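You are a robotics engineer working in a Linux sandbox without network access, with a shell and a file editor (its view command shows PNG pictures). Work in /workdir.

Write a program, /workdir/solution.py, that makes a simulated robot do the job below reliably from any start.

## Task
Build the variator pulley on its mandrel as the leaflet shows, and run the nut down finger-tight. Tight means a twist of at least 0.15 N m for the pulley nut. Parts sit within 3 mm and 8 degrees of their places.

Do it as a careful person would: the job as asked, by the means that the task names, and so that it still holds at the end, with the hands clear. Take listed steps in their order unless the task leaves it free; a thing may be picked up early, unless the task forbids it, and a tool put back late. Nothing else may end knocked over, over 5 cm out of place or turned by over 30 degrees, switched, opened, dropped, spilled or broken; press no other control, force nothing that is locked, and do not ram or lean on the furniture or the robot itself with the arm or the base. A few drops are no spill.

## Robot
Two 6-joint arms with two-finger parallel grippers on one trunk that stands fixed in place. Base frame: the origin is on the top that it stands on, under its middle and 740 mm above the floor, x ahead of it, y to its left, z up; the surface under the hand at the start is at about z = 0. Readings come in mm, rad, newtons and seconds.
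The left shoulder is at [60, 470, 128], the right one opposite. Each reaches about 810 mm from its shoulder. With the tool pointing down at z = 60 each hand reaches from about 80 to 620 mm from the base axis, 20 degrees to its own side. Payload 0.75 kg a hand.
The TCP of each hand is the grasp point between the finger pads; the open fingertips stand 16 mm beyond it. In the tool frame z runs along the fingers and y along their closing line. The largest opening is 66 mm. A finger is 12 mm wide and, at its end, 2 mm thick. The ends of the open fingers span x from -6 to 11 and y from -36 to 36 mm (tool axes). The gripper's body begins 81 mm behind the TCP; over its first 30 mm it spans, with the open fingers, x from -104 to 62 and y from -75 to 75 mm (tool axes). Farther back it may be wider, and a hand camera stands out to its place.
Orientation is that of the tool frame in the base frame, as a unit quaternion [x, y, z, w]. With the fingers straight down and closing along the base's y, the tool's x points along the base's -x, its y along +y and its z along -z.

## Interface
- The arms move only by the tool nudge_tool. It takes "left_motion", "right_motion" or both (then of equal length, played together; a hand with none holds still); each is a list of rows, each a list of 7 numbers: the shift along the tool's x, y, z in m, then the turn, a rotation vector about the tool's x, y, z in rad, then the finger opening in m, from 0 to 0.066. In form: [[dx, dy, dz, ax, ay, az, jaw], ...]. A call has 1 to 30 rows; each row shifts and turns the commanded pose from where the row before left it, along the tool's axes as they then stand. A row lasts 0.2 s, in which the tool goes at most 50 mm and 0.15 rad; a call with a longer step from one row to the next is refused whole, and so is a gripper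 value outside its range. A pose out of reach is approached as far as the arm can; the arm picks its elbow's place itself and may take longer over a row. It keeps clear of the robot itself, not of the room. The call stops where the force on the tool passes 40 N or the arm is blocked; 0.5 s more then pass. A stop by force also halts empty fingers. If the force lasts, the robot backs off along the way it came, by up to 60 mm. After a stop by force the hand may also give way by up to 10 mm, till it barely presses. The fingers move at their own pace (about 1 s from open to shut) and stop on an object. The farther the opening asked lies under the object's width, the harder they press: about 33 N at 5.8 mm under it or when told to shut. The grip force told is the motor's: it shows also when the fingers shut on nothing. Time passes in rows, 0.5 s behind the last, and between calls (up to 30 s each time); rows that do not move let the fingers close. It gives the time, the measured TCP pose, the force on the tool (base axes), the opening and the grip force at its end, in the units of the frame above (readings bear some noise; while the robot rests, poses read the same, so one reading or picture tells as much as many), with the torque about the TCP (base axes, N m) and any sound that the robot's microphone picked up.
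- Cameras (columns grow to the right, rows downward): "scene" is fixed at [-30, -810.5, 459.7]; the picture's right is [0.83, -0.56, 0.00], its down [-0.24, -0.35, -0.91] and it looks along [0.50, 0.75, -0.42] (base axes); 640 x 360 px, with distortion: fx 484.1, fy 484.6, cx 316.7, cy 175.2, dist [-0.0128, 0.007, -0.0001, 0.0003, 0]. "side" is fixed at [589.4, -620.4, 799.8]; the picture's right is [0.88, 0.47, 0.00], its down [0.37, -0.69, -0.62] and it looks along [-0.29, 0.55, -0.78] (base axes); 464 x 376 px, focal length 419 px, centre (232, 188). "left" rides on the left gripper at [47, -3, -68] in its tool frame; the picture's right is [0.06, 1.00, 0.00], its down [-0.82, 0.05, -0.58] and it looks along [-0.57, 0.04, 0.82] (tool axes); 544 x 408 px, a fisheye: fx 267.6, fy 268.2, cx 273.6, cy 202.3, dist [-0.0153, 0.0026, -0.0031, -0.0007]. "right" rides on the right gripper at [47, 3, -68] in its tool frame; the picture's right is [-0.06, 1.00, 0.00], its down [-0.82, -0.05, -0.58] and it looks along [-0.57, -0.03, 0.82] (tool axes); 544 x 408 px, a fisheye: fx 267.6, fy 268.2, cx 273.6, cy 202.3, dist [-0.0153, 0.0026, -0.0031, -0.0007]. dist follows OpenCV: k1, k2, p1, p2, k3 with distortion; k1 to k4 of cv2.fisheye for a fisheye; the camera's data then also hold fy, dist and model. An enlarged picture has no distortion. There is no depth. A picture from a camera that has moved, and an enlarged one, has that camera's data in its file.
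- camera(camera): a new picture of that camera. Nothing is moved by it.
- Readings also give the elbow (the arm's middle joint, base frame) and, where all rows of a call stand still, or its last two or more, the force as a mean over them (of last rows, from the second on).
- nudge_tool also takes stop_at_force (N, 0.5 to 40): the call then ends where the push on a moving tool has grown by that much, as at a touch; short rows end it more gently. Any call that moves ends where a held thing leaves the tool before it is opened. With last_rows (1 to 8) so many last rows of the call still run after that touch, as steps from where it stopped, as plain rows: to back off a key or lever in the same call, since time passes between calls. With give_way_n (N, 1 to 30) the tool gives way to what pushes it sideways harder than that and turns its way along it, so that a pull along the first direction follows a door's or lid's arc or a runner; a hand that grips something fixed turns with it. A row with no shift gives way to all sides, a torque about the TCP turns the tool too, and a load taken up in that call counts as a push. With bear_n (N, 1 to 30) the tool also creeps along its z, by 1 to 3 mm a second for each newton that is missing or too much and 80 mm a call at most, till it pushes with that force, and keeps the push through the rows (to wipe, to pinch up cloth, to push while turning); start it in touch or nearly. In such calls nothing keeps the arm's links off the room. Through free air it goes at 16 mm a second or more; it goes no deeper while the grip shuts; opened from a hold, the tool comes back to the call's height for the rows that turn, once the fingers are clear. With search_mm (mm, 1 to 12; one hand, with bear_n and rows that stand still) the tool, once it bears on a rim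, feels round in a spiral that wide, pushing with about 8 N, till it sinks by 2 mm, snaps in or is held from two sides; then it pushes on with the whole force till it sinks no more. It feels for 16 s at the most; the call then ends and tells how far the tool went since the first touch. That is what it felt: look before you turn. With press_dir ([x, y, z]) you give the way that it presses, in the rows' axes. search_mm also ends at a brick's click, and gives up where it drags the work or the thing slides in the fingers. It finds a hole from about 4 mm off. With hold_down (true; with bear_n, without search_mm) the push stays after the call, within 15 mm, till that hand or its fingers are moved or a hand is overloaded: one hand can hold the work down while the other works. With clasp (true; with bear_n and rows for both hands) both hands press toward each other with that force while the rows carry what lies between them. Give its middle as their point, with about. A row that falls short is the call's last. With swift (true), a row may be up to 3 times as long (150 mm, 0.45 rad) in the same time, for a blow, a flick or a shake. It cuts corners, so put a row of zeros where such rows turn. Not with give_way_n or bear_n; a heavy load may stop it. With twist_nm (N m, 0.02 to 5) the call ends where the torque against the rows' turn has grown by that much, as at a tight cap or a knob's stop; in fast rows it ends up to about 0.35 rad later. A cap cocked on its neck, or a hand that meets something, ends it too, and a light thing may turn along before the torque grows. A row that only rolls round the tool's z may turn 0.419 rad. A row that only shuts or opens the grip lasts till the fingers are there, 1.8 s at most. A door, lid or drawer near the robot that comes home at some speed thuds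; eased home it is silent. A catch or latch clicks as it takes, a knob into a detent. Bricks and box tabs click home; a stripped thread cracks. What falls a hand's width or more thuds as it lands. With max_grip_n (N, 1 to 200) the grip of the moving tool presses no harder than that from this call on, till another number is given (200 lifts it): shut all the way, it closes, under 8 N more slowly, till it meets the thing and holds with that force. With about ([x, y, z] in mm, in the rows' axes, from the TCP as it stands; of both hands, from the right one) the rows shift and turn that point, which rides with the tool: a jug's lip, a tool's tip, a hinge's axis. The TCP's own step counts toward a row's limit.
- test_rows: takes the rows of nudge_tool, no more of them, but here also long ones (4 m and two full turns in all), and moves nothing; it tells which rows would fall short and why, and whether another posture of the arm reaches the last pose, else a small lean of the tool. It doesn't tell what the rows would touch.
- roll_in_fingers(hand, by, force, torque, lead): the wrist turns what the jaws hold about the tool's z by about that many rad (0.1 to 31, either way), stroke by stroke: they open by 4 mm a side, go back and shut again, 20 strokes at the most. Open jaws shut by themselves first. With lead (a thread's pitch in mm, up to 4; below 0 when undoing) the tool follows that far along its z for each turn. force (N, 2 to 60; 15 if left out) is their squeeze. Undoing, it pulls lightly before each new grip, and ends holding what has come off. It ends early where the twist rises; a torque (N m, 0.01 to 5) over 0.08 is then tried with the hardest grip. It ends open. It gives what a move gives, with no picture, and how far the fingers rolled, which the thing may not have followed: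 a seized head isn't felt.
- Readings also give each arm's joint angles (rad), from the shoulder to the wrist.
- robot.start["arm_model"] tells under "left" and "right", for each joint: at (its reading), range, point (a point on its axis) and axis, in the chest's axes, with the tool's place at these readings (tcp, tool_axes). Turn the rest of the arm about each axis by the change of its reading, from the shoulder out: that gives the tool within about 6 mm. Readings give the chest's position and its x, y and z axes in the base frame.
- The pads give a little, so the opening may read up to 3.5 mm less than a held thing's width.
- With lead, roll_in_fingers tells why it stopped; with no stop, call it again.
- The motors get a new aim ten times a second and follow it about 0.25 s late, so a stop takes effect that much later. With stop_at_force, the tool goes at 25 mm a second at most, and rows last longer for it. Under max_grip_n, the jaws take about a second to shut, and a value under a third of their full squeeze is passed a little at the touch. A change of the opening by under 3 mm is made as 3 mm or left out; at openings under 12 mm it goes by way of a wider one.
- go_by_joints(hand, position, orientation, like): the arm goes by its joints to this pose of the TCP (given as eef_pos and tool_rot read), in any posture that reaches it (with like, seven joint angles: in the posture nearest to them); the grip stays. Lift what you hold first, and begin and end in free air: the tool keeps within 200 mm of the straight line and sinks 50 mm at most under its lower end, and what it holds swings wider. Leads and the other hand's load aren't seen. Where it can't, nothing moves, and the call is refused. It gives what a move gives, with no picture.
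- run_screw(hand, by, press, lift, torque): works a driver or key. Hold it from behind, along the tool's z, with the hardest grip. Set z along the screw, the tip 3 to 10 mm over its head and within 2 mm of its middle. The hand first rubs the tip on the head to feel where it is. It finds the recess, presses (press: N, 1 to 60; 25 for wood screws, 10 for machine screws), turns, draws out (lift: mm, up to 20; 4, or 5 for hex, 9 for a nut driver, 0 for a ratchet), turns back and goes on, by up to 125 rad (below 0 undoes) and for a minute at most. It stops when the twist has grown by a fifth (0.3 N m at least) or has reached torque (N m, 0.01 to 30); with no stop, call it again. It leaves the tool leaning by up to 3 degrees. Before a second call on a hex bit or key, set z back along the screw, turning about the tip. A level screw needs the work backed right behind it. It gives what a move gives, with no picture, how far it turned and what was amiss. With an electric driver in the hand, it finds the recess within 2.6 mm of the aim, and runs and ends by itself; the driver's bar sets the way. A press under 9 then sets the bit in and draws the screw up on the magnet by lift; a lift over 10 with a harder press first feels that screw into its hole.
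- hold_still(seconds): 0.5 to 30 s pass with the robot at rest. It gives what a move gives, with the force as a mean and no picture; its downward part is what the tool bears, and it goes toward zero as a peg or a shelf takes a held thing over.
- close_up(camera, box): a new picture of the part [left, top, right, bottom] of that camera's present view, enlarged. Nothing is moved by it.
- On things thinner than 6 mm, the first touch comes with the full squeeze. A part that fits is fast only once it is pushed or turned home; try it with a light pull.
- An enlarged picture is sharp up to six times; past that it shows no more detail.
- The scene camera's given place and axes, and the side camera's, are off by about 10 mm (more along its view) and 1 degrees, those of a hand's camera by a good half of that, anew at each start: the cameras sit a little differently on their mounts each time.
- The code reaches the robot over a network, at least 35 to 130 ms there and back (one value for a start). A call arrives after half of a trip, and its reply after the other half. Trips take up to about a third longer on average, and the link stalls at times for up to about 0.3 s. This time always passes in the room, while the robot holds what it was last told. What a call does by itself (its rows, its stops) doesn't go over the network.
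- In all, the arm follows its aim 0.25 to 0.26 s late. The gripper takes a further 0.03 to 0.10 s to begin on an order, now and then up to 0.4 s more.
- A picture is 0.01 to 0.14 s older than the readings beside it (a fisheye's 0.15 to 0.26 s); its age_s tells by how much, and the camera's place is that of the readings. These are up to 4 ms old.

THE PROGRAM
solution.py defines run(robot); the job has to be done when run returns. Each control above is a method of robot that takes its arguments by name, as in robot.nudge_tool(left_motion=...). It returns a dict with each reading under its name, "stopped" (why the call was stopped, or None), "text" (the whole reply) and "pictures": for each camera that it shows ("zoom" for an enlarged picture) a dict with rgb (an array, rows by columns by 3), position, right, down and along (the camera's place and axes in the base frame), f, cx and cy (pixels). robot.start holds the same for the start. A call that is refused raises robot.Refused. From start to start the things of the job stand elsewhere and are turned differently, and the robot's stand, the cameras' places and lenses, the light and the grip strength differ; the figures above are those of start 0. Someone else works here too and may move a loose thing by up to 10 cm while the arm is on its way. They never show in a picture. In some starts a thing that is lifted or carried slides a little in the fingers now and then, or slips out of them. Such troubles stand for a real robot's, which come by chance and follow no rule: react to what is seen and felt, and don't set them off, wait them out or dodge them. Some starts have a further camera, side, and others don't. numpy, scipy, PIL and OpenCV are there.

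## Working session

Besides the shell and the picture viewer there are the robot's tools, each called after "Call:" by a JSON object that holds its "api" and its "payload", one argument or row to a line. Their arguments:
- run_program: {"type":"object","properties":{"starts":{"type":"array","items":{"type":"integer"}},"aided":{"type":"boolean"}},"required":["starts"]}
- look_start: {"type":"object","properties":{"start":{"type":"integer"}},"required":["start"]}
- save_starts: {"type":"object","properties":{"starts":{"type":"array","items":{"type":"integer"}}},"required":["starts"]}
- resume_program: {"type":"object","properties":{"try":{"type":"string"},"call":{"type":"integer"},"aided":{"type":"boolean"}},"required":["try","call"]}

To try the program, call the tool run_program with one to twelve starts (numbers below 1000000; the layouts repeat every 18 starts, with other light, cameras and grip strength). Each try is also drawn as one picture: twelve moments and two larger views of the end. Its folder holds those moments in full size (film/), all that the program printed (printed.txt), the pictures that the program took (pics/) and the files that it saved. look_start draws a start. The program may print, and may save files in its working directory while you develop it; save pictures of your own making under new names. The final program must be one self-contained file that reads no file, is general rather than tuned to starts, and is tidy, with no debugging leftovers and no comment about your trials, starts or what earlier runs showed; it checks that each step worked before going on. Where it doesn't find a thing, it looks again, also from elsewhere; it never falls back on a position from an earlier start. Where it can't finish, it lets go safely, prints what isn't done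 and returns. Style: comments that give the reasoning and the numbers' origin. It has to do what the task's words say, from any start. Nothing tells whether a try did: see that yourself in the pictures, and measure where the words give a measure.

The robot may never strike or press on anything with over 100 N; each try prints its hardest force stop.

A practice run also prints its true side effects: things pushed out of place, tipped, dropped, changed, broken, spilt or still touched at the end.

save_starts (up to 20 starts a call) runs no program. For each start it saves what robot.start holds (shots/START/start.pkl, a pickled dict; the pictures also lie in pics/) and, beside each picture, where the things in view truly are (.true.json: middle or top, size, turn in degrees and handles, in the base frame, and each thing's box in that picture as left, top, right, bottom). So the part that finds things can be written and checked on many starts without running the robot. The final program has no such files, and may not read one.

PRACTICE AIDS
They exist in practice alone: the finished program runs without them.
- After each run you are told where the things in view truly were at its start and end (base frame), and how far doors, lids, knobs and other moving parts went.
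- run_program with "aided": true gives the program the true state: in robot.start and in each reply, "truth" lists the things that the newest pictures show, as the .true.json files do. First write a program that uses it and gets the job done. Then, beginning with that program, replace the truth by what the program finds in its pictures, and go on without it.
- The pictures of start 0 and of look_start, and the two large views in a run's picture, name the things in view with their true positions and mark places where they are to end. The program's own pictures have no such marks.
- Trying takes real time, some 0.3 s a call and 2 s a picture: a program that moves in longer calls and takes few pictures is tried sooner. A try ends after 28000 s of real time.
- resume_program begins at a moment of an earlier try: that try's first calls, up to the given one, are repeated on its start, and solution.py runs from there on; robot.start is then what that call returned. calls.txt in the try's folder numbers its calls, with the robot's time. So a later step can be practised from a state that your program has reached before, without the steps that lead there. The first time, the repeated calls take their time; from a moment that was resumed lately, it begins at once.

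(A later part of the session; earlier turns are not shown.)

```bash
cd /workdir; cat src/a_geom.py src/b_view.py
```

```text
import collections
import contextlib
import functools
import itertools
import math

import cv2
import numpy as np
from scipy import ndimage
from scipy.optimize import least_squares
from scipy.spatial.transform import Rotation

DEG = math.pi / 180
X, Y, Z = np.eye(3)
inv = np.linalg.inv


# --------------------------------------------------------------------------
# Poses are 4x4 matrices; lengths are in mm.
# --------------------------------------------------------------------------

def rot(vector):
    return cv2.Rodrigues(np.asarray(vector, float))[0]


def rotvec(matrix):
    m = matrix
    sine = np.array([m[2, 1] - m[1, 2], m[0, 2] - m[2, 0], m[1, 0] - m[0, 1]]) / 2
    cosine, size = (m[0, 0] + m[1, 1] + m[2, 2] - 1) / 2, math.sqrt(sine @ sine)
    if cosine < -0.99:
        return Rotation.from_matrix(m[:3, :3]).as_rotvec()
    return sine * (math.atan2(size, cosine) / size if size > 1e-12 else 1.0)


def spin(axis, angles):
    """Rotation matrices round one axis by an angle or an array of them."""
    x, y, z = axis
    cross = np.array([[0, -z, y], [z, 0, -x], [-y, x, 0]])
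    angles = np.asarray(angles)[..., None, None]
    return np.eye(3) + np.sin(angles) * cross + (1 - np.cos(angles)) * (cross @ cross)


def pose(position=(0, 0, 0), rotation=np.eye(3)):
    """A pose, or a stack of them if positions or rotations come as stacks."""
    out = np.zeros(np.broadcast_shapes(np.shape(position)[:-1], np.shape(rotation)[:-2]) + (4, 4))
    out[..., :3, :3], out[..., :3, 3], out[..., 3, 3] = rotation, position, 1
    return out


def turned(vector, about=(0, 0, 0)):
    """The pose that turns by a rotation vector round a point."""
    rotation = rot(vector)
    return pose(about - rotation @ about, rotation)


def upright(position, yaw=0.0):
    return pose(position, spin(Z, yaw))


def raised(p, height):
    return pose(Z * height) @ p


def apply(p, points):
    return np.asarray(points, float) @ p[:3, :3].T + p[:3, 3]


def unit(v):
    v = np.asarray(v, float)
    return v / (np.linalg.norm(v, axis=-1, keepdims=True) + 1e-12)


def norm(v):
    return float(np.linalg.norm(v))


def wrap(angle, period=2 * math.pi):
    return (angle + period / 2) % period - period / 2


def heading(v):
    return math.atan2(v[1], v[0])


def polar(radius, angle, z=0.0):
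    return np.array([radius * math.cos(angle), radius * math.sin(angle), z])


def angle_between(a, b):
    return math.acos(np.clip(unit(a) @ unit(b), -1, 1))


def swing(a, b):
    """Rotation vector of the shortest turn from direction a to direction b."""
    return unit(np.cross(a, b)) * angle_between(a, b)


def difference(a, b):
    """Shift and turn, in the outer axes, that lead from pose b to pose a."""
    return np.r_[a[:3, 3] - b[:3, 3], rotvec(a[:3, :3] @ b[:3, :3].T)]


def displaced(p, step):
    return pose(p[:3, 3] + step[:3], rot(step[3:]) @ p[:3, :3])


# --------------------------------------------------------------------------
# Shapes: triangles that hide things, and edges that show in a picture.
# --------------------------------------------------------------------------

NOTHING = np.zeros((0, 3, 3))


class Shape:
    def __init__(self):
        self.triangles = NOTHING
        self.points = np.zeros((0, 3))
        self.tangents = np.zeros((0, 3))
        self.cylinders = []

    def line(self, a, b, step=1.0):
        a, b = np.asarray(a, float), np.asarray(b, float)
        count = max(1, round(norm(b - a) / step))
        share = (np.arange(count)[:, None] + 0.5) / count
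        return self._edge(a + share * (b - a), np.tile(unit(b - a), (count, 1)))

    def outline(self, corners, step=1.0):
        for a, b in zip(corners, np.roll(corners, -1, axis=0)):
            self.line(a, b, step)
        return self

    def circle(self, radius, z, step=1.0, start=0.0, end=2 * math.pi):
        count = max(3, round((end - start) * radius / step))
        a = start + (end - start) * (np.arange(count) + 0.5) / count
        return self._edge(np.c_[radius * np.cos(a), radius * np.sin(a), np.full(count, z)],
                          np.c_[-np.sin(a), np.cos(a), np.zeros(count)])

    def flanks(self, radius, low, high, step=1.0):
        """The two outline edges of a cylinder round z; they depend on the view."""
        self.cylinders.append((radius, np.arange(low + step / 2, high, step)))
        return self

    def lathe(self, profile, sides=24):
        """Surface of revolution round z through the (radius, z) points."""
        a = np.arange(sides) * 2 * math.pi / sides
        rings = [np.c_[r * np.cos(a), r * np.sin(a), np.full(sides, z)] for r, z in profile]
        for lower, upper in zip(rings, rings[1:]):
            self._band(lower, upper)
        return self

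    def block(self, lower, upper):
        """Solid between two convex polygons with matching corners."""
        lower, upper = np.asarray(lower, float), np.asarray(upper, float)
        self._band(lower, upper)
        for cap in (lower, upper):
            self._faces([cap[[0, i, i + 1]] for i in range(1, len(cap) - 1)])
        return self

    def box(self, low, high):
        (x0, y0, z0), (x1, y1, z1) = low, high
        return self.block(rectangle(x0, x1, y0, y1, z0), rectangle(x0, x1, y0, y1, z1))

    def add(self, other, placement, edges=True):
        self._faces(apply(placement, other.triangles))
        if not edges:
            return self
        if placement[2, 2] > 0.999 and norm(placement[:2, 3]) < 0.5:
            self.cylinders += [(radius, heights + placement[2, 3]) for radius, heights in other.cylinders]
        return self._edge(apply(placement, other.points), other.tangents @ placement[:3, :3].T)

    def samples(self, eye):
        """Edge points and their directions for an eye given in the shape's own frame."""
        points, tangents = [self.points], [self.tangents]
        reach = math.hypot(eye[0], eye[1])
        for radius, heights in self.cylinders:
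            if reach > 1.5 * radius:
                for side in (-1, 1):
                    foot = polar(radius, heading(eye) + side * math.acos(radius / reach))
                    points.append(foot + heights[:, None] * Z)
                    tangents.append(np.tile(Z, (len(heights), 1)))
        return np.vstack(points), np.vstack(tangents)

    def _edge(self, points, tangents):
        self.points = np.vstack([self.points, points])
        self.tangents = np.vstack([self.tangents, tangents])
        return self

    def _faces(self, triangles):
        self.triangles = np.concatenate([self.triangles, np.reshape(triangles, (-1, 3, 3))])

    def _band(self, lower, upper):
        lower_next, upper_next = np.roll(lower, -1, axis=0), np.roll(upper, -1, axis=0)
        self._faces(np.stack([lower, lower_next, upper_next], axis=1))
        self._faces(np.stack([lower, upper_next, upper], axis=1))


def rectangle(x0, x1, y0, y1, z):
    return np.array([[x0, y0, z], [x1, y0, z], [x1, y1, z], [x0, y1, z]], float)


def hexagon(radius, z):
    return np.array([polar(radius, i * 60 * DEG, z) for i in range(6)])


def first_hit(eye, rays, triangles):
    """Distance along each unit ray to the nearest triangle (inf where there is none)."""
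    if not len(triangles) or not len(rays):
        return np.full(len(rays), np.inf)
    a, b, c = np.moveaxis(triangles - eye, 1, 0)
    walls = [np.cross(a, b), np.cross(b, c), np.cross(c, a)]
    volume = np.einsum('ij,ij->i', a, walls[1])
    u, v, w = (np.float32(rays) @ np.float32(wall.T * np.sign(volume)) for wall in walls)
    ray, face = np.nonzero((u > 0) & (v > 0) & (w > 0))
    out = np.full(len(rays), np.inf)
    np.minimum.at(out, ray, np.abs(volume[face]) / (u[ray, face] + v[ray, face] + w[ray, face]))
    return out


# --------------------------------------------------------------------------
# Pictures, and fitting a shape's edges to them.
# --------------------------------------------------------------------------

EDGE_FLOOR = 0.16   # colour step (root of 8-bit values, over 2 px) that stands out of the grain


class Lens:
    """Projection of one picture, in the camera's own frame."""

    def __init__(self, picture):
        self.focal = np.array([picture['f'], picture.get('fy', picture['f'])], float)
        self.centre = np.array([picture['cx'], picture['cy']], float) - 0.5
        self.model, self.dist = picture.get('model'), picture.get('dist')
        self.size = np.array(picture['rgb'].shape[1::-1])

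    def _radius(self, angle):
        """Distance from the picture's centre, in focal lengths, of a ray so far off the axis."""
        if self.model == 'fisheye':
            return angle * np.polyval([*self.dist[::-1], 1], angle ** 2)
        r = np.tan(np.minimum(angle, 1.5))
        return r * np.polyval([self.dist[1], self.dist[0], 1], r ** 2) if self.model else r

    def pixels(self, points):
        side = np.linalg.norm(points[..., :2], axis=-1, keepdims=True) + 1e-9
        radius = self._radius(np.arctan2(side, points[..., 2:]))
        return points[..., :2] / side * radius * self.focal + self.centre

    def rays(self, pixels):
        flat = (pixels - self.centre) / self.focal
        angles = np.linspace(0, 1.4, 1400)
        angle = np.interp(np.linalg.norm(flat, axis=-1, keepdims=True), self._radius(angles), angles)
        return np.concatenate([unit(flat) * np.sin(angle), np.cos(angle)], axis=-1)

    def shows(self, pixels, margin=2):
        inside = np.all((pixels >= margin) & (pixels <= self.size - 1 - margin), axis=-1)
        if self.model == 'fisheye':  # the image circle ends 1.07 focal lengths out
            inside &= np.linalg.norm((pixels - self.centre) / self.focal, axis=-1) < 1.03
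        return inside


def stated_pose(picture):
    u, _, vt = np.linalg.svd(np.column_stack([picture[k] for k in ('right', 'down', 'along')]))
    return pose(picture['position'], u @ vt)


def lookup(image, pixels):
    """Bilinear values of an image at an (n, m, 2) array of pixel places."""
    return cv2.remap(image, np.float32(pixels), None, cv2.INTER_LINEAR, borderMode=cv2.BORDER_REPLICATE)


class View:
    """A picture with its lens and the camera's pose."""

    def __init__(self, picture, camera):
        self.lens, self.camera, self.rgb = Lens(picture), camera, picture['rgb']
        # The square root evens out contrast between lit and shaded places.
        self.tone = cv2.GaussianBlur(np.sqrt(np.float32(self.rgb) + 4), (0, 0), 0.8)
        self.blockers, self.maps = NOTHING, {}

    @property
    def eye(self):
        return self.camera[:3, 3]

    def pixels(self, points):
        return self.lens.pixels(apply(inv(self.camera), points))

    def rays(self, pixels):
        return self.lens.rays(np.asarray(pixels, float)) @ self.camera[:3, :3].T

    def on_level(self, pixels, z):
        rays = self.rays(pixels)
        return self.eye + rays * (z - self.eye[2]) / np.minimum(rays[..., 2:], -1e-3)

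    def scale(self, point):
        """Pixels per mm at a point, across the line of sight."""
        across = unit(np.cross(point - self.eye, self.camera[:3, 1]))
        return norm(self.pixels(point + across) - self.pixels(point))

    def sees(self, points, triangles, slack=0.7):
        """Which points lie in the picture with nothing in front of them."""
        seen = self.lens.shows(self.pixels(points))
        offsets = points[seen] - self.eye
        hit = first_hit(self.eye, unit(offsets), np.concatenate([triangles, self.blockers]))
        seen[seen] = hit > np.linalg.norm(offsets, axis=1) - slack
        return seen

    def edge_samples(self, shape, placement, hiding=NOTHING, most=1500):
        """The shape's visible edge points and their directions."""
        points, tangents = shape.samples(apply(inv(placement), self.eye))
        chosen = slice(None, None, math.ceil(len(points) / most))
        points, tangents = apply(placement, points[chosen]), tangents[chosen] @ placement[:3, :3].T
        seen = self.sees(points, np.concatenate([apply(placement, shape.triangles), hiding]))
        seen &= np.abs(np.sum(unit(points - self.eye) * tangents, axis=1)) < 0.985
        return points[seen], tangents[seen]

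    def edge_normals(self, points, tangents):
        """Pixel places of edge points, and the unit normals of the edges there."""
        pixels = self.pixels(points)
        along = unit(self.pixels(points + 0.1 * tangents) - pixels)
        return pixels, np.stack([-along[..., 1], along[..., 0]], axis=-1)

    def find_edges(self, pixels, normals, reach, keep=3):
        """Offsets along each normal of the strongest colour steps, and their strengths."""
        step = max(0.5, reach / 24)
        count = math.ceil(reach / step) + 3
        offsets = np.arange(-count, count + 1) * step
        along = np.c_[normals[:, 1], -normals[:, 0]][:, None]
        line = pixels[:, None] + normals[:, None] * offsets[:, None]
        profile = sum(lookup(self.tone, line + along * shift) for shift in (-3, -1.5, 0, 1.5, 3)) / 5
        lag = max(1, round(1 / step))
        slope = np.linalg.norm(profile[:, 2 * lag:] - profile[:, :-2 * lag], axis=2)
        before, here, after = slope[:, :-2], slope[:, 1:-1], slope[:, 2:]
        peaks = np.where((here > before) & (here >= after) & (here > EDGE_FLOOR), here, 0)
        place = offsets[lag + 1:-lag - 1] + step * 0.5 * (after - before) / np.maximum(2 * here - before - after, 1e-6)
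        best = np.argsort(-peaks, axis=1)[:, :keep]
        return np.take_along_axis(place, best, 1), np.take_along_axis(peaks, best, 1)

    def edge_maps(self, shrink):
        """For each of eight directions, how clear an edge lies near each place of the shrunk picture."""
        if shrink not in self.maps:
            small = cv2.resize(self.tone, None, fx=1 / shrink, fy=1 / shrink, interpolation=cv2.INTER_AREA)
            gx, gy = (cv2.Sobel(small, -1, a, 1 - a) / 4 for a in (1, 0))
            maps = []
            for angle in np.arange(8) * math.pi / 8:
                c, s = math.cos(angle), math.sin(angle)
                clear = np.linalg.norm(c * gx + s * gy, axis=2) - 1.5 * np.linalg.norm(s * gx - c * gy, axis=2)
                clear = cv2.dilate(np.maximum(clear - EDGE_FLOOR, 0), np.ones((3, 3)))
                maps.append(clear / (clear + 4 * EDGE_FLOOR))
            self.maps[shrink] = np.array(maps)
        return self.maps[shrink]

    def slide(self, shape, placement, reach, hiding=NOTHING, shrink=2):
        """Shift a shape across the view, by up to reach mm, to where its edges agree best."""
        points, tangents = self.edge_samples(shape, placement, hiding, most=240)
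        if len(points) < 12:
            return 0.0, placement
        pixels, normals = self.edge_normals(points, tangents)
        middle = points.mean(axis=0)
        r = math.ceil(reach * self.scale(middle) / shrink)
        maps = np.pad(self.edge_maps(shrink), ((0, 0), (r, r + 1), (r, r + 1)))
        kinds = np.round(np.arctan2(normals[:, 1], normals[:, 0]) * 8 / math.pi).astype(int) % 8
        score = sum(maps[kind, v:v + 2 * r + 1, u:u + 2 * r + 1]
                    for kind, (u, v) in zip(kinds, np.int32((pixels + 0.5) / shrink)))
        score = cv2.GaussianBlur(score / len(points), (0, 0), 0.8)
        shift = shrink * (np.array(np.unravel_index(score.argmax(), score.shape))[::-1] - r)
        moved = self.eye + self.rays(self.pixels(middle) + shift) * norm(middle - self.eye)
        return float(score.max()), pose(moved - middle) @ placement


def edge_weights(misfit, strength, spread):
    """How much each candidate edge counts, given how far it lies from the model's edge."""
    like = np.minimum(strength / (4 * EDGE_FLOOR), 1) * np.exp(-0.5 * (misfit / spread) ** 2)
    return like / (like.sum(axis=1, keepdims=True) + 0.15)


Fit = collections.namedtuple('Fit', 'pose match support')
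# A shape in a picture, the triangles that hide it, and its pose on the body that is being fitted.
Sight = collections.namedtuple('Sight', 'view shape hiding offset', defaults=(NOTHING, np.eye(4)))


def fit_edges(sights, start, spread, frame=None, expected=None, reaches=(8, 5, 3, 2)):
    """Move a pose till the shape's edges lie on the pictures' edges.

    spread: how far the pose may be from the expected one, in mm along and degrees round
    the axes of frame (by default the base's axes through the shape's origin).
    match is the share of the visible edges that were found. support weighs the edges found
    against those missed, so that of two poses that both match, the one that explains more wins.
    """
    expected = start if expected is None else expected
    frame = pose(start[:3, 3]) if frame is None else frame
    prior = np.diag(1 / (np.array(spread) * [1, 1, 1, DEG, DEG, DEG]) ** 2)
    current = start
    for reach in reaches:
        found = []
        for view, shape, hiding, offset in sights:
            points, tangents = view.edge_samples(shape, current @ offset, hiding)
            if len(points) >= 12:
                pixels, normals = view.edge_normals(points, tangents)
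                across = unit(np.cross(tangents, points - view.eye))
                gain = np.sum((view.pixels(points + 0.1 * across) - pixels) * normals, axis=1) / 0.1
                slope = across * gain[:, None] @ frame[:3, :3]
                # Neighbouring samples share their errors: the shape is good to about 0.06 mm, an edge
                # to half a pixel, and a picture is worth some forty independent samples.
                trust = min(1, 40 / len(points)) / (0.5 ** 2 + (0.06 * gain) ** 2)
                found.append((np.c_[slope, np.cross(apply(inv(frame), points), slope)], trust,
                              *view.find_edges(pixels, normals, reach)))
        if not found:
            return Fit(start, 0.0, 0.0)
        jacobian, trust, offsets, strengths = (np.concatenate(column) for column in zip(*found))
        so_far = difference(inv(frame) @ current @ inv(expected) @ frame, np.eye(4))
        step = np.zeros(6)
        for share in (2, 2, 3, 3, 4, 4):
            weights = edge_weights(offsets - (jacobian @ step)[:, None], strengths, max(reach / share, 0.8))
            information = jacobian.T @ (jacobian * (trust * weights.sum(axis=1))[:, None])
            step = np.linalg.solve(information + prior,
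                                   jacobian.T @ (trust * np.sum(weights * offsets, axis=1)) - prior @ so_far)
        current = frame @ pose(step[:3], rot(step[3:])) @ inv(frame) @ current
    found = weights.sum(axis=1)
    return Fit(current, float(found.mean()), float(np.sum(found - 0.4)))


def best_fits(view, kind, guesses, spread, reach, hiding=NOTHING, keep=3, frame=None):
    """Fits from the most promising of several guesses, each up to reach mm off; the best comes first."""
    # Shrunk to a radius of some 35 px, a shape may be 5 degrees or a twentieth of its size off.
    shrink = int(np.clip(round(kind.radius * view.scale(apply(guesses[0], kind.middle)) / 35), 2, 6))
    slid = [view.slide(kind.shape, guess, reach, hiding, shrink) + (guess,) for guess in guesses]
    fits = []
    for _, start, guess in sorted(slid, key=lambda s: -s[0])[:keep]:
        fits.append(fit_edges([Sight(view, kind.shape, hiding)], start, spread,
                              pose(apply(start, kind.middle)) if frame is None else frame, guess,
                              reaches=(4 * shrink, 3 * shrink, 2 * shrink, 4, 3, 2)))
    return sorted(fits, key=lambda fit: -fit.support)
```

```bash
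cd /workdir; cat src/c_parts.py src/d_kin.py
```

```text
# --------------------------------------------------------------------------
# The things, as measured from enlarged pictures. A part has z along its axis
# (or up, as it is built in) and its origin at the middle of its foot.
# --------------------------------------------------------------------------

SEAT_Z = 44.4          # top of the fixed face's cone, on which the bush stands
TIP_Z = 101.9          # end of the mandrel's thread
BUSH_HEIGHT = 33.0
PLATE_HEIGHT = 10.6
WASHER_HEIGHT = 3.0
RIB_TOP = 38.0         # above the sliding face's foot, like its rim
TIP = pose((3.3, 0, 16), rot(Y * 4.05 * DEG))   # middle of the fingers' ends, and their lean, in the tool


def post_shape():
    """The round part of the mandrel: the fixed face, the shaft and its thread."""
    shape = Shape().lathe([(0, 29.3), (56, 29.3), (56, 32.2), (40, 36.2), (6.85, SEAT_Z)], 32)
    shape.lathe([(6.85, SEAT_Z), (6.85, 86.6), (5.95, 87.6), (5.95, 100.4), (4.9, TIP_Z), (0, TIP_Z)], 16)
    shape.circle(56, 32.2, 2.5).circle(56, 29.3, 5).circle(6.85, SEAT_Z).circle(4.9, TIP_Z, 0.6)
    return shape.flanks(6.85, 46, 86).flanks(5.95, 89, 100, 0.7)


def mandrel_shape():
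    """The whole mandrel. Its blue base has edges only, because parts may stand on it."""
    shape = post_shape()
    bolt = Shape().block(hexagon(4.2, 10), hexagon(4.2, 13.5)).outline(hexagon(4.2, 13.5), 1.4)
    for sx, sy in itertools.product((-1, 1), repeat=2):
        shape.add(bolt, upright((sx * 53, sy * 63, 0), 90 * DEG))
    for side in (-1, 1):
        shape.line((side * 64.6, -62, 9.3), (side * 64.6, 62, 9.3), 3)
        shape.line((-52, side * 74.8, 9.3), (52, side * 74.8, 9.3), 3)
    return shape


def bush_shape():
    h = BUSH_HEIGHT
    shape = Shape().lathe([(7.05, 0), (9.2, 0), (10, 0.9), (10, h - 0.9), (9.2, h), (7.05, h), (7.05, 0)])
    for rim, end in ((0.9, 0), (h - 0.9, h)):
        shape.circle(10, rim, 0.7).circle(9.2, end, 0.7).circle(7.05, end, 0.5)
    return shape.flanks(10, 1, h - 1, 0.5)


def face_shape():
    """The sliding face, with a rib on x and the roller channels at 30, 90, ... degrees."""
    shape = Shape().lathe([(14, 0), (56, 10), (56, 12.6), (48, 12.6), (48, RIB_TOP), (44.6, RIB_TOP),
                           (44.6, 18.2), (17.6, 12)], 36)
    shape.lathe([(17.6, 12), (17.6, 24.2), (14, 24.2), (14, 31.2), (11.2, 31.2), (10.16, 30.2), (10.16, 0), (14, 0)])
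    shape.circle(56, 12.6, 3).circle(48, RIB_TOP, 2).circle(44.6, RIB_TOP, 2)
    shape.circle(14, 31.2).circle(11.2, 31.2).circle(17.6, 24.2, 2).circle(14, 24.2, 2)

    def wedge(channel, z):
        half = (43.3 - 2 * channel) * math.tan(30 * DEG)
        return np.array([(2 * channel, 0, z), (43.3, -half, z), (43.3, half, z)])

    wall = Shape().block(wedge(7.62, 12), wedge(7.62, 21.2)).block(wedge(8.62, 21.2), wedge(8.62, 22.2))
    point, left, right = wedge(8.62, 22.2)
    wall.line(point, left, 1.5).line(point, right, 1.5)
    rib = Shape().box((36.4, -2, 22.2), (44.6, 2, 36.1))
    rib.block(rectangle(36.4, 44.6, -2, 2, 36.1), rectangle(36.4, 44.6, -1.07, 1.07, RIB_TOP))
    rib.line((36.4, -1.07, RIB_TOP), (36.4, 1.07, RIB_TOP), 0.4)
    for side in (-1, 1):
        rib.line((36.4, side * 2, 36.1), (44.6, side * 2, 36.1), 0.7)
        rib.line((36.4, side * 1.07, RIB_TOP), (44.6, side * 1.07, RIB_TOP), 0.7)
        rib.line((36.4, side * 2, 22.2), (36.4, side * 2, 36.1), 0.7)
    for i in range(6):
        shape.add(wall, turned(Z * i * 60 * DEG))
    for i in range(3):
        shape.add(rib, turned(Z * i * 120 * DEG))
    return shape


def plate_shape():
    """The ramp plate, with a notch on x."""
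    radius, thick, half, bottom = 43.7, 2.5, 5.73, 31.2
    gap, mouth = math.asin(half / radius), math.sqrt(radius ** 2 - half ** 2)
    sector = np.array([polar(radius, a) for a in np.linspace(gap, 120 * DEG - gap, 10)]
                      + [polar(9, 90 * DEG - 9.5 * DEG), polar(9, 30 * DEG + 9.5 * DEG)])
    third = Shape().block(sector, sector + Z * thick).box((7.15, -half, 0), (bottom, half, thick))
    third.circle(radius, thick, 1.5, gap, 120 * DEG - gap).circle(radius, 0, 3, gap, 120 * DEG - gap)
    for z in (0, thick):
        third.line((bottom, -half, z), (bottom, half, z), 0.7)
        for side in (-1, 1):
            third.line((bottom, side * half, z), (mouth, side * half, z), 0.7)
    pad = Shape().box((17.5, -5.1, thick), (38.7, 5.1, 3.9)).outline(rectangle(17.5, 38.7, -5.1, 5.1, 3.9), 3)
    shape = Shape().lathe([(12, 0), (12, PLATE_HEIGHT), (7.15, PLATE_HEIGHT), (7.15, 0)])
    for i in range(3):
        shape.add(third, turned(Z * i * 120 * DEG))
    for i in range(6):
        shape.add(pad, turned(Z * (30 + i * 60) * DEG))
    return shape.circle(12, PLATE_HEIGHT, 0.7).circle(7.15, PLATE_HEIGHT, 0.5).circle(12, thick)


def roller_shape():
    """A roller, with its origin in its middle."""
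    shape = Shape().lathe([(0, -7), (8.2, -7), (9, -6.2), (9, 6.2), (8.2, 7), (0, 7)], 20).flanks(9, -6, 6, 0.35)
    for end in (-1, 1):
        shape.circle(9, end * 6.2, 0.7).circle(8.2, end * 7, 0.7).circle(6.6, end * 7.1).circle(3, end * 7.1)
    return shape


def guide_shape():
    """A slide guide: a head 11 x 16 on two legs, with the slot for the rib open toward x."""
    shape = Shape().box((-5.5, -8, 13), (5.5, 8, 20)).box((-5.5, -8, 10), (-1.5, 8, 13))
    shape.box((-5.5, -5.1, 1.9), (-1.5, 5.1, 10)).box((-5.5, -4.1, 0), (-1.5, 4.1, 1.9))
    shape.outline(rectangle(-5.5, 5.5, -8, 8, 20), 0.5)
    edges = [((-5.5, -4.1, 0), (-5.5, 4.1, 0)), ((-1.5, -8, 20), (-1.5, 8, 20))]     # a seam shows on its top
    for s in (-1, 1):
        shape.box((-1.5, s * 2.28, 10), (5.5, s * 8, 13)).box((-1.5, s * 2.28, 1.9), (5.5, s * 5.1, 10))
        edges += [((-5.5, s * 8, 10), (5.5, s * 8, 10)), ((-5.5, s * 4.1, 0), (5.5, s * 4.1, 0)),
                  ((5.5, s * 2.28, 1.9), (5.5, s * 2.28, 13)), ((5.5, s * 2.28, 13), (5.5, 0, 13))]
        for x in (-5.5, 5.5):
            edges += [((x, s * 8, 10), (x, s * 8, 20)), ((x, s * 8, 10), (x, s * 5.1, 10)),
                      ((x, s * 5.1, 10), (x, s * 5.1, 1.9)), ((x, s * 5.1, 1.9), (x, s * 4.1, 0))]
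    for a, b in edges:
        shape.line(a, b, 0.5)
    return shape


def washer_shape():
    h = WASHER_HEIGHT
    shape = Shape().lathe([(6.13, 0), (15, 0), (15, h), (6.13, h), (6.13, 0)])
    for z in (0, h):
        shape.circle(15, z, 0.6).circle(6.13, z, 0.6)
    return shape


def nut_shape():
    """The flange nut, with corners on x and flats 19 mm apart across y."""
    shape = Shape().lathe([(6.14, 14), (6.14, 0), (12.5, 0), (12.5, 2.1), (9.5, 2.1)])
    shape.block(hexagon(10.95, 2.1), hexagon(10.95, 13.9)).outline(hexagon(10.6, 14), 0.5)
    for corner in hexagon(10.95, 0):
        shape.line(corner + Z * 2.1, corner + Z * 13.5, 0.7)
    shape.outline(hexagon(10.95, 2.1)).circle(12.5, 2.1, 0.7).circle(12.5, 0, 0.7)
    return shape.circle(6.14, 14, 0.5).circle(6.14, 0, 0.5)


def leaflet_shape():
    """The leaflet: an A3 sheet that leans back on a prop, with its origin in the middle of its foot."""
    shape = Shape()
    for low in np.arange(0, 1, 0.04):
        shape.block(rectangle(145 * low + 0.5, 193, -211, 211, 267 * low),
                    rectangle(145 * (low + 0.04) + 0.5, 193, -211, 211, 267 * (low + 0.04)))
    return shape.outline(np.array([(0, -211, 0), (0, 211, 0), (145, 211, 267), (145, -211, 267)]), 6)


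def finger_ring(opening, side, back):
    """Corners of a finger's cross-section so far behind its end. The pads part a little toward the hand."""
    half, inner = 5.05 + 0.28 * back, opening / 2 - 0.14 + 0.1 * back
    return apply(TIP, rectangle(-half, half, side * inner, side * (inner + 1.6 + 0.354 * back), -back))


def fingers_shape(opening):
    shape = Shape()
    for side in (-1, 1):
        end, middle = finger_ring(opening, side, 0), finger_ring(opening, side, 45)
        shape.block(end, finger_ring(opening, side, 70)).outline(end, 0.4)
        for a, b in zip(end, middle):
            shape.line(a, b)
        window = finger_ring(opening, side, 17.7)[:2].mean(axis=0)   # point of the opening in the pad
        for share in (0.285, 0.715):
            shape.line(window, middle[0] + (middle[1] - middle[0]) * share)
    return shape


def grips(point, width, tilts, closings=(Y,), deeper=0.0, floor=-np.inf):
    """Tool poses in a part's frame, each with the width that it holds.

    The fingers come from the part's top, tilted by so many degrees round the closing line.
    Their ends meet the point, or go a little deeper, but keep their corners above the floor.
    """
    turns = [spin(closing, tilt * DEG) @ np.column_stack([np.cross(closing, -Z), closing, -Z])
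             for closing in closings for tilt in tilts]
    tools = [pose(point, turn) @ pose(Z * deeper - TIP[:3, 3]) for turn in turns]
    return [(raised(tool, max(floor - apply(tool, finger_ring(width, 1, 0))[:, 2].min(), 0)), width) for tool in tools]


class Kind:
    """What is known of one sort of part.

    rests: the directions in the part that can point up when it lies still; the first is as built in.
    order: in how many turns round its z it looks the same (0 if it is round).
    ends: whether it is the same with its ends swapped.
    steady: how many of the rests, from the first on, it can be set down in.
    final: how many of the holds, from the first on, it can be built in with.
    slack: how much higher than planned the fingers may come to rest and still get hold of it.
    """

    def __init__(self, name, count, shape, rests, order, holds=(), ends=False, slack=2.0, steady=None, final=None):
        self.name, self.count, self.shape, self.order, self.ends, self.slack = name, count, shape, order, ends, slack
        self.rests, self.steady, self.final = unit(rests), steady or len(rests), final or len(holds)
        self.grips, self.widths = np.array([g for g, _ in holds]), np.array([w for _, w in holds])
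        self.corners = np.unique(shape.triangles.reshape(-1, 3).round(2), axis=0)
        self.middle = Z * (self.corners[:, 2].min() + self.corners[:, 2].max()) / 2
        self.radius = float(np.linalg.norm(self.corners - self.middle, axis=1).max())
        self.symmetries = upright((0, 0, 0), np.linspace(0, 2 * math.pi, order or 24, endpoint=False))
        if ends:
            self.symmetries = np.concatenate([self.symmetries, self.symmetries @ turned(Y * math.pi, self.middle)])

    def resting(self, up, place, step):
        """The unlike poses, step apart in yaw, with that direction up and the middle over a place on the ground."""
        if abs(up[2]) > 0.999:
            period = 2 * math.pi / self.order if self.order else step
        else:
            period = math.pi if self.ends and not up[2] else 2 * math.pi
        tipped = rot(swing(up, Z)) if up[2] > -0.999 else rot(Y * math.pi)
        height = -((self.corners - self.middle) @ tipped[2]).min()
        turns = spin(Z, np.arange(0, period - 1e-6, step)) @ tipped
        return pose(place + Z * height - turns @ self.middle, turns)

    def equivalent(self, placement, like):
        """Of the poses that look the same as this one, the one that is turned most like another."""
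        same = max(placement @ self.symmetries, key=lambda p: np.sum(p[:3, :3] * like[:3, :3]))
        return same if self.order else pose(same[:3, 3], rot(swing(like[:3, 2], same[:3, 2])) @ like[:3, :3])

    def mismatch(self, a, b):
        """How far apart two poses of such a part are: mm at its middle, and degrees."""
        return norm(apply(a, self.middle) - apply(b, self.middle)), norm(difference(self.equivalent(a, b), b)[3:]) / DEG


ROUND_HUB = [polar(1, i * 15 * DEG) for i in range(8)]     # a third of a turn is all that differs
ALL_ROUND = range(-180, 180, 10)
# The fingers' ends go where they stay 2 mm or more above whatever the part stands on or in.
BUSH = Kind('steel bush', 1, bush_shape(), [Z, X], 0, grips(Z * 22, 20, range(-56, 57, 7)), ends=True)
FACE = Kind('sliding face', 1, face_shape(), [Z], 3, grips(Z * 26, 28, range(-24, 25, 6), ROUND_HUB, floor=25.7))
ROLLER = Kind('roller', 6, roller_shape(), [X, Z], 0, ends=True,
              holds=[(pose(X * 2.5, np.column_stack([-Y, Z, -X])) @ pose(-TIP[:3, 3]), 14)]
              + grips(0 * Z, 18, range(-90, 91, 10), deeper=2), final=1)
PLATE = Kind('ramp plate', 1, plate_shape(), [Z], 3, grips(Z * 5.8, 24, range(-30, 31, 6), ROUND_HUB, floor=4))
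GUIDE = Kind('slide guide', 3, guide_shape(), [Z, X, -X, (0, 1, 0.36), (0, -1, 0.36), -Z], 1,
             grips(Z * 14.5, 16, ALL_ROUND, (Y, -Y)) + grips(Z * 14.5, 11, ALL_ROUND, (X, -X)))
WASHER = Kind('washer', 1, washer_shape(), [Z, (0.18, 0, 1)], 0, grips(-0.3 * Z, 30, range(-20, 21, 8)),
              ends=True, slack=5.5, steady=1)
# The nut goes on by its flats. Corners and flange serve to set it upright.
NUT = Kind('nut', 1, nut_shape(), [Z, (0, 1, -0.21), -Z], 6,
           grips(Z * 6.5, 19, (0, -8, 8, -16, 16, -30, 30, -45, 45), floor=4.5) + grips(Z * 8, 21.9, range(-60, 61, 10), (X,))
           + grips(Z * 1, 25, range(120, 241, 10), (X,), deeper=2), final=5)
KINDS = [BUSH, FACE, ROLLER, PLATE, GUIDE, WASHER, NUT]     # in the leaflet's order
MANDREL = Kind('mandrel', 1, mandrel_shape(), [Z], 2)
LEAFLET = Kind('leaflet', 1, leaflet_shape(), [Z], 1)
POST = post_shape()


# --------------------------------------------------------------------------
# The arm's geometry: a two-link arm on a turntable, with a ball wrist.
# --------------------------------------------------------------------------

BASE, SHOULDER, ELBOW, FOREARM, WRIST, ROLL = range(6)
MOVING = [0, 1, 3, 4, 5, 6]               # the readings list seven joints; the third is fixed
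LEAST_BEND = 0.36   # rad; a straighter elbow's friction reads as a force near the robot's 40 N stop
BASE_LIMIT = 1.338  # rad; turned farther, the robot finds that the arm would meet its body
ELBOW_LIMIT = 595   # in y; a wall runs along the table's left end, an arm's width beyond that
LIMIT_MARGIN = np.array([0.012, 0.1, 0.1, 0.2, 0.1, 0.2])


class Chain:
    """Kinematics of one arm. Angles count the same way for both; the left one's readings are mirrored."""

    def __init__(self, start, side):
        model = start['arm_model'][side]
        points = np.array(model['point'])[MOVING]
        mirror = np.sign(model['axis'][0][2])
        self.signs = np.array([mirror, 1, 1, mirror, 1, mirror])
        self.limits = np.array(model['range'])[MOVING]
        self.limits[BASE] = -BASE_LIMIT, BASE_LIMIT
        self.offsets = np.zeros(6)      # true joint angles less their readings
        self.shoulder = points[SHOULDER] + start['chest position']
        base, shoulder = (np.array(model['at'])[MOVING] * self.signs)[:2]
        self.upper = (spin(Z, base) @ spin(Y, shoulder)).T @ (points[ELBOW] - points[SHOULDER]) * (1, 0, 1)
        self.straight = math.atan2(self.upper[0], self.upper[2])    # the elbow's angle when it is straight
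        self.lower = norm(points[WRIST] - points[ELBOW])
        self.hand = norm(model['tcp'] - points[WRIST])

    def links(self, q):
        """The tool's pose, and a point on each joint's axis and that axis."""
        table = spin(Z, q[BASE])
        elbow = self.shoulder + table @ spin(Y, q[SHOULDER]) @ self.upper
        forearm = table @ spin(Y, q[SHOULDER] + q[ELBOW]) @ spin(Z, q[FOREARM])
        wrist = elbow + self.lower * forearm[:, 2]
        tool = forearm @ spin(Y, q[WRIST]) @ spin(Z, q[ROLL])
        return (pose(wrist + self.hand * tool[:, 2], tool),
                np.array([self.shoulder, self.shoulder, elbow, wrist, wrist, wrist]),
                np.array([Z, table[:, 1], table[:, 1], forearm[:, 2], forearm[:, 1], tool[:, 2]]))

    def forward(self, q):
        return self.links(q)[0]

    def jacobian(self, q):
        tool, points, axes = self.links(q)
        return tool, np.vstack([np.cross(axes, tool[:3, 3] - points).T, axes.T])

    def inverse(self, tools):
        """Joint angles with the elbow up, for a pose or a stack of them; nan where out of reach."""
        x, y, z = np.moveaxis(tools[..., :3, 3] - self.hand * tools[..., :3, 2] - self.shoulder, -1, 0)
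        upper = norm(self.upper)
        cosine = (x * x + y * y + z * z - upper ** 2 - self.lower ** 2) / (2 * upper * self.lower)
        base, bend = np.arctan2(y, x), np.arccos(np.where(abs(cosine) <= 1, cosine, np.nan))
        shoulder = (np.arctan2(np.hypot(x, y), z) - self.straight
                    - np.arctan2(self.lower * np.sin(bend), upper + self.lower * np.cos(bend)))
        elbow = bend + self.straight
        m = spin(Y, -shoulder - elbow) @ spin(Z, -base) @ tools[..., :3, :3]
        return np.stack([base, shoulder, elbow, np.arctan2(m[..., 1, 2], m[..., 0, 2]),
                         np.arccos(np.clip(m[..., 2, 2], -1, 1)), np.arctan2(m[..., 2, 1], -m[..., 2, 0])], axis=-1)

    def reaching(self, tool):
        """Joint angles that put the TCP there, leaning the tool outward if the arm is too short otherwise."""
        upper = norm(self.upper)
        longest = math.sqrt(upper ** 2 + self.lower ** 2 + 2 * upper * self.lower * math.cos(LEAST_BEND))
        out = tool[:3, 3] - self.shoulder
        cosine = (out @ out + self.hand ** 2 - longest ** 2) / (2 * norm(out) * self.hand)
        lean = angle_between(tool[:3, 2], out) - math.acos(np.clip(cosine, -1, 1))
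        if lean > 0:
            tool = turned(unit(np.cross(tool[:3, 2], out)) * lean, tool[:3, 3]) @ tool
        return self.inverse(tool)

    def allows(self, q, margins=1):
        read, room = q - self.offsets, margins * LIMIT_MARGIN
        elbow = self.shoulder[1] + self.upper[2] * np.sin(q[..., SHOULDER]) * np.sin(q[..., BASE])
        return (np.all((read > self.limits[:, 0] + room) & (read < self.limits[:, 1] - room), axis=-1)
                & (elbow < ELBOW_LIMIT - 10 * margins))

    def strain(self, tools):
        """How awkward poses are: 0 for an easy one with the fingers straight down, inf if out of reach."""
        q = self.inverse(tools)
        bend = q[..., ELBOW] - self.straight
        lean = np.arccos(np.clip(-tools[..., 2, 2], -1, 1))
        strain = (lean / (30 * DEG)) ** 2 + (np.maximum(0.9 - bend, 0) / 0.3) ** 2 + (q[..., ROLL] / 3) ** 4
        return np.where(self.allows(q, 2.2) & (bend > LEAST_BEND + 0.08), strain, np.inf)
```

```bash
cd /workdir; cat src/e_arm.py src/f_room.py
```

```text
# --------------------------------------------------------------------------
# Driving an arm whose joints stick. A joint comes to rest at the edge of a
# friction band behind its aim, so the aim is put that far ahead of it.
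# --------------------------------------------------------------------------

BAND_MIDDLE = np.array([0, -19, -1, 0, -3, 0]) / 1000     # rad, from slow ramps of each joint
BAND_HALF = np.array([2.8, 14, 6, 1.5, 3, 2.5]) / 1000
STANDS_STILL = np.array([0.4, 0.4, 1, 1.5, 0.8, 2]) / 1000  # smaller steps are not worth asking for
ROW_SHIFT, ROW_TURN = 45.0, 0.147                          # just inside the limits of one row
FULL_OPENING = 66.0


class Arm:
    def __init__(self, robot, side):
        self.robot, self.side, self.chain = robot, side, Chain(robot.start, side)
        self.trim = np.zeros(6)         # what the friction model has been missing lately
        self.edge = np.array([1.0, -1, 1, 1, 1, 1])
        self.take(robot.start)
        self.opening = FULL_OPENING
        self.resynchronise()

    def read(self, name):
        return self.reply[f'{self.side}_{name}']

    def take(self, reply):
        self.reply = reply
        self.stated = pose(self.read('eef_pos'), Rotation.from_quat(self.read('tool_rot')).as_matrix())
        # The angles read to about 0.4 mrad and the position to 0.1 mm; together they are finer.
        angles = np.array(self.read('joint angles'))[MOVING] * self.chain.signs
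        tool, jacobian = self.chain.jacobian(angles)
        lever = jacobian[:3] / 0.1
        self.angles = angles + np.linalg.solve(lever.T @ lever + np.eye(6) / 0.0004 ** 2,
                                               lever.T @ (self.stated[:3, 3] - tool[:3, 3]) / 0.1)

    @property
    def q(self):
        return self.angles + self.chain.offsets

    @property
    def tool(self):
        return self.chain.forward(self.q)

    def resynchronise(self):
        """Rows are steps from a commanded pose that is never told, so command a known one."""
        self.command, self.aim = self.stated, self.angles
        with contextlib.suppress(self.robot.Refused):
            self.take(self.robot.go_by_joints(hand=self.side, position=self.read('eef_pos'),
                                              orientation=self.read('tool_rot'), like=self.read('joint angles')))

    def send(self, aims, **options):
        """Command these joint angles one after another. Tells whether the arm was left to do so."""
        rows = []
        for aim in aims:
            step = difference(self.chain.forward(aim), self.command)
            count = max(1, math.ceil(norm(step[:3]) / ROW_SHIFT), math.ceil(norm(step[3:]) / ROW_TURN))
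            for between in np.linspace(self.aim, aim, count + 1)[1:]:
                command = self.chain.forward(between)
                row = inv(self.command) @ command
                rows.append(np.r_[row[:3, 3] / 1000, rotvec(row), self.opening / 1000].tolist())
                self.command = command
            self.aim = aim
        for first in range(0, len(rows), 30):
            self.take(self.robot.nudge_tool(**{f'{self.side}_motion': rows[first:first + 30]}, **options))
            if self.reply['stopped']:
                self.command, self.aim = self.stated, self.angles
                return False
            if any('out of reach' in key for key in self.reply):
                self.resynchronise()
                return False
        return True

    def follow(self, path, rest=0, learn=True, start=None, **options):
        """Take the true joint angles along a path, then stand still for so many rows."""
        aims, aim, anchor = [], self.aim, self.q if start is None else start
        asked = np.zeros(6, bool)
        for q in path:
            moves = np.abs(q - anchor) > STANDS_STILL
            self.edge = np.where(moves, np.sign(q - anchor), self.edge)
            anchor, asked = np.where(moves, q, anchor), asked | moves
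            aim = np.where(moves, q - self.chain.offsets + BAND_MIDDLE + self.edge * BAND_HALF + self.trim, aim)
            aims.append(aim)
        before, aim_before = self.angles, self.aim  # DBG
        done = self.send(aims + [aim] * rest, **options)
        ARMLOG.append((self.side, before, aim_before, np.array(aims), np.array(path) - self.chain.offsets, self.angles, done, learn, rest, self.read('contact_force'), getattr(self, 'load', None) and self.load.kind.name, self.edge, self.trim))  # DBG
        if done and learn:
            self.trim = np.clip(self.trim + 0.6 * asked * (anchor - self.q), -0.03, 0.03)
        return done


# --------------------------------------------------------------------------
# What stands where, and where a hand fits between it.
# --------------------------------------------------------------------------

CORNER, EXTENT = np.array([-250, -700]), (1100, 1400)    # the mapped piece of table, one cell a mm
TIGHT, ROOMY, PASSING = 1, 4, 14    # mm round the fingers: least, liked, and on the move
BODY_MARGIN = 10                    # more beside the gripper's body, whose shape is known less well; half of it below


class Setback(Exception):
    """A step didn't work, but another look or another way may."""


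class Part:
    def __init__(self, kind, placement):
        self.kind, self.pose = kind, placement
        self.seat = self.in_frame = None        # once it is built in: where, and its pose in the stack's frame

    @property
    def middle(self):
        return apply(self.pose, self.kind.middle)

    @property
    def triangles(self):
        return apply(self.pose, self.kind.shape.triangles)


def triangles_of(parts):
    return np.concatenate([NOTHING] + [part.triangles for part in parts])


def box_points(low, high, step):
    """Points over the surface of a box."""
    axes = [np.linspace(a, b, math.ceil((b - a) / step) + 1) for a, b in zip(low, high)]
    points = np.array(list(itertools.product(*axes)))
    return points[np.any((points == low) | (points == high), axis=1)]


# The gripper's rail, its motor housing, the camera and the wrist, in the tool's frame.
BODY = np.vstack([box_points((-35, -75, -130), (35, 75, -81), 25), box_points((-108, -30, -150), (-55, 30, -88), 25),
                  box_points((35, -18, -110), (62, 18, -62), 25), box_points((-50, -50, -250), (50, 50, -130), 34)])


@functools.cache
def finger_points(opening):
    points = []
    for side, back in itertools.product((-1, 1), (0, 3, 6, 10, 15, 21, 28, 38, 50, 65, 80)):
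        ring = finger_ring(opening, side, back)
        points.append(Shape().outline(ring, 2.5 + back / 5).points)
        points.append(ring)
    return np.vstack(points)


def stand_triangles(chains):
    """The robot's own feet: a pole that leans back, and a plate with a turret under each arm."""
    shape = Shape().lathe([(46, 0), (46, 42), (0, 42)]).lathe([(28, 42), (28, 600), (0, 600)])
    shape.box((-250, -24, 0), (0, 24, 600))
    for chain in chains:
        foot = Shape().lathe([(122, 0), (122, 20), (0, 20)]).lathe([(72, 20), (72, 170), (0, 170)])
        shape.add(foot.box((-230, -60, 0), (0, 60, 70)), pose(chain.shoulder * (1, 1, 0)))
    return shape.triangles


class Heights:
    """How high things reach over each spot. What is clear at one height is clear above it too."""

    def __init__(self, ground, triangles):
        painted = np.zeros(EXTENT, np.float32)
        tops = triangles[..., 2].max(axis=1)
        corners = np.int32(np.round((triangles[..., :2] - CORNER)[..., ::-1] * 16))
        for i in np.argsort(tops):
            cv2.fillConvexPoly(painted, corners[i], float(tops[i]), shift=4)
        self.maps = {0: np.maximum(painted, ground)}

    def under(self, points, margin=0):
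        if margin not in self.maps:
            corner = round(0.55 * margin - 0.1)       # a square and a diamond make an octagon
            square = cv2.dilate(self.maps[0], np.ones((2 * (margin - corner) + 1,) * 2))
            self.maps[margin] = cv2.dilate(square, cv2.getStructuringElement(cv2.MORPH_CROSS, (3, 3)), iterations=corner)
        cells = np.clip(np.int32(points[..., :2] - CORNER + 0.5), 0, np.subtract(EXTENT, 1))
        return self.maps[margin][cells[..., 0], cells[..., 1]]

    def overlap(self, tools, points, margin):
        """For each of a stack of poses, how much it has to rise for points that ride on it to keep their distance."""
        placed = np.float32(points) @ np.float32(tools[:, :3, :3]).swapaxes(1, 2) + np.float32(tools[:, None, :3, 3])
        return np.max(self.under(placed, margin) + margin - 1 - placed[..., 2], axis=1)

    def hand_overlap(self, tools, opening, margin, leeway=0):
        return np.maximum(self.overlap(tools, finger_points(round(opening)), margin),
                          self.overlap(tools, BODY, max(margin, ROOMY) + BODY_MARGIN) - BODY_MARGIN / 2 - leeway)


class Room:
    def __init__(self, chains):
        self.stand = stand_triangles(chains)
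        self.ground = np.zeros(EXTENT, np.float32)     # the trays, the mandrel's base and the walls
        self.mandrel = self.leaflet = None
        self.parts = []

    def add(self, part):
        self.parts.append(part)
        if part.kind is WASHER and 14.5 < part.middle[2] < 22:
            # That high, it rests on a bar across its tray. The bar's ends stand out, and must not be gripped.
            bar = Shape().box((-17, -8, 0), (17, 8, 30))
            there = upright(part.middle * (1, 1, 0), heading(self.mandrel.pose[:, 0]))
            self.stand = np.concatenate([self.stand, apply(there, bar.triangles)])

    def things(self, without=None):
        return [thing for thing in [self.mandrel, self.leaflet] + self.parts if thing and thing is not without]

    def heights(self, without=None):
        return Heights(self.ground, np.concatenate([self.stand, triangles_of(self.things(without))]))

    def ground_at(self, point):
        return float(self.ground[tuple(np.clip(np.int32(point[:2] - CORNER), 0, np.subtract(EXTENT, 1)))])

    def built(self, kind=None):
        return [part for part in self.parts if part.seat and kind in (None, part.kind)]

    def loose(self, kind):
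        return [part for part in self.parts if not part.seat and part.kind is kind]
```

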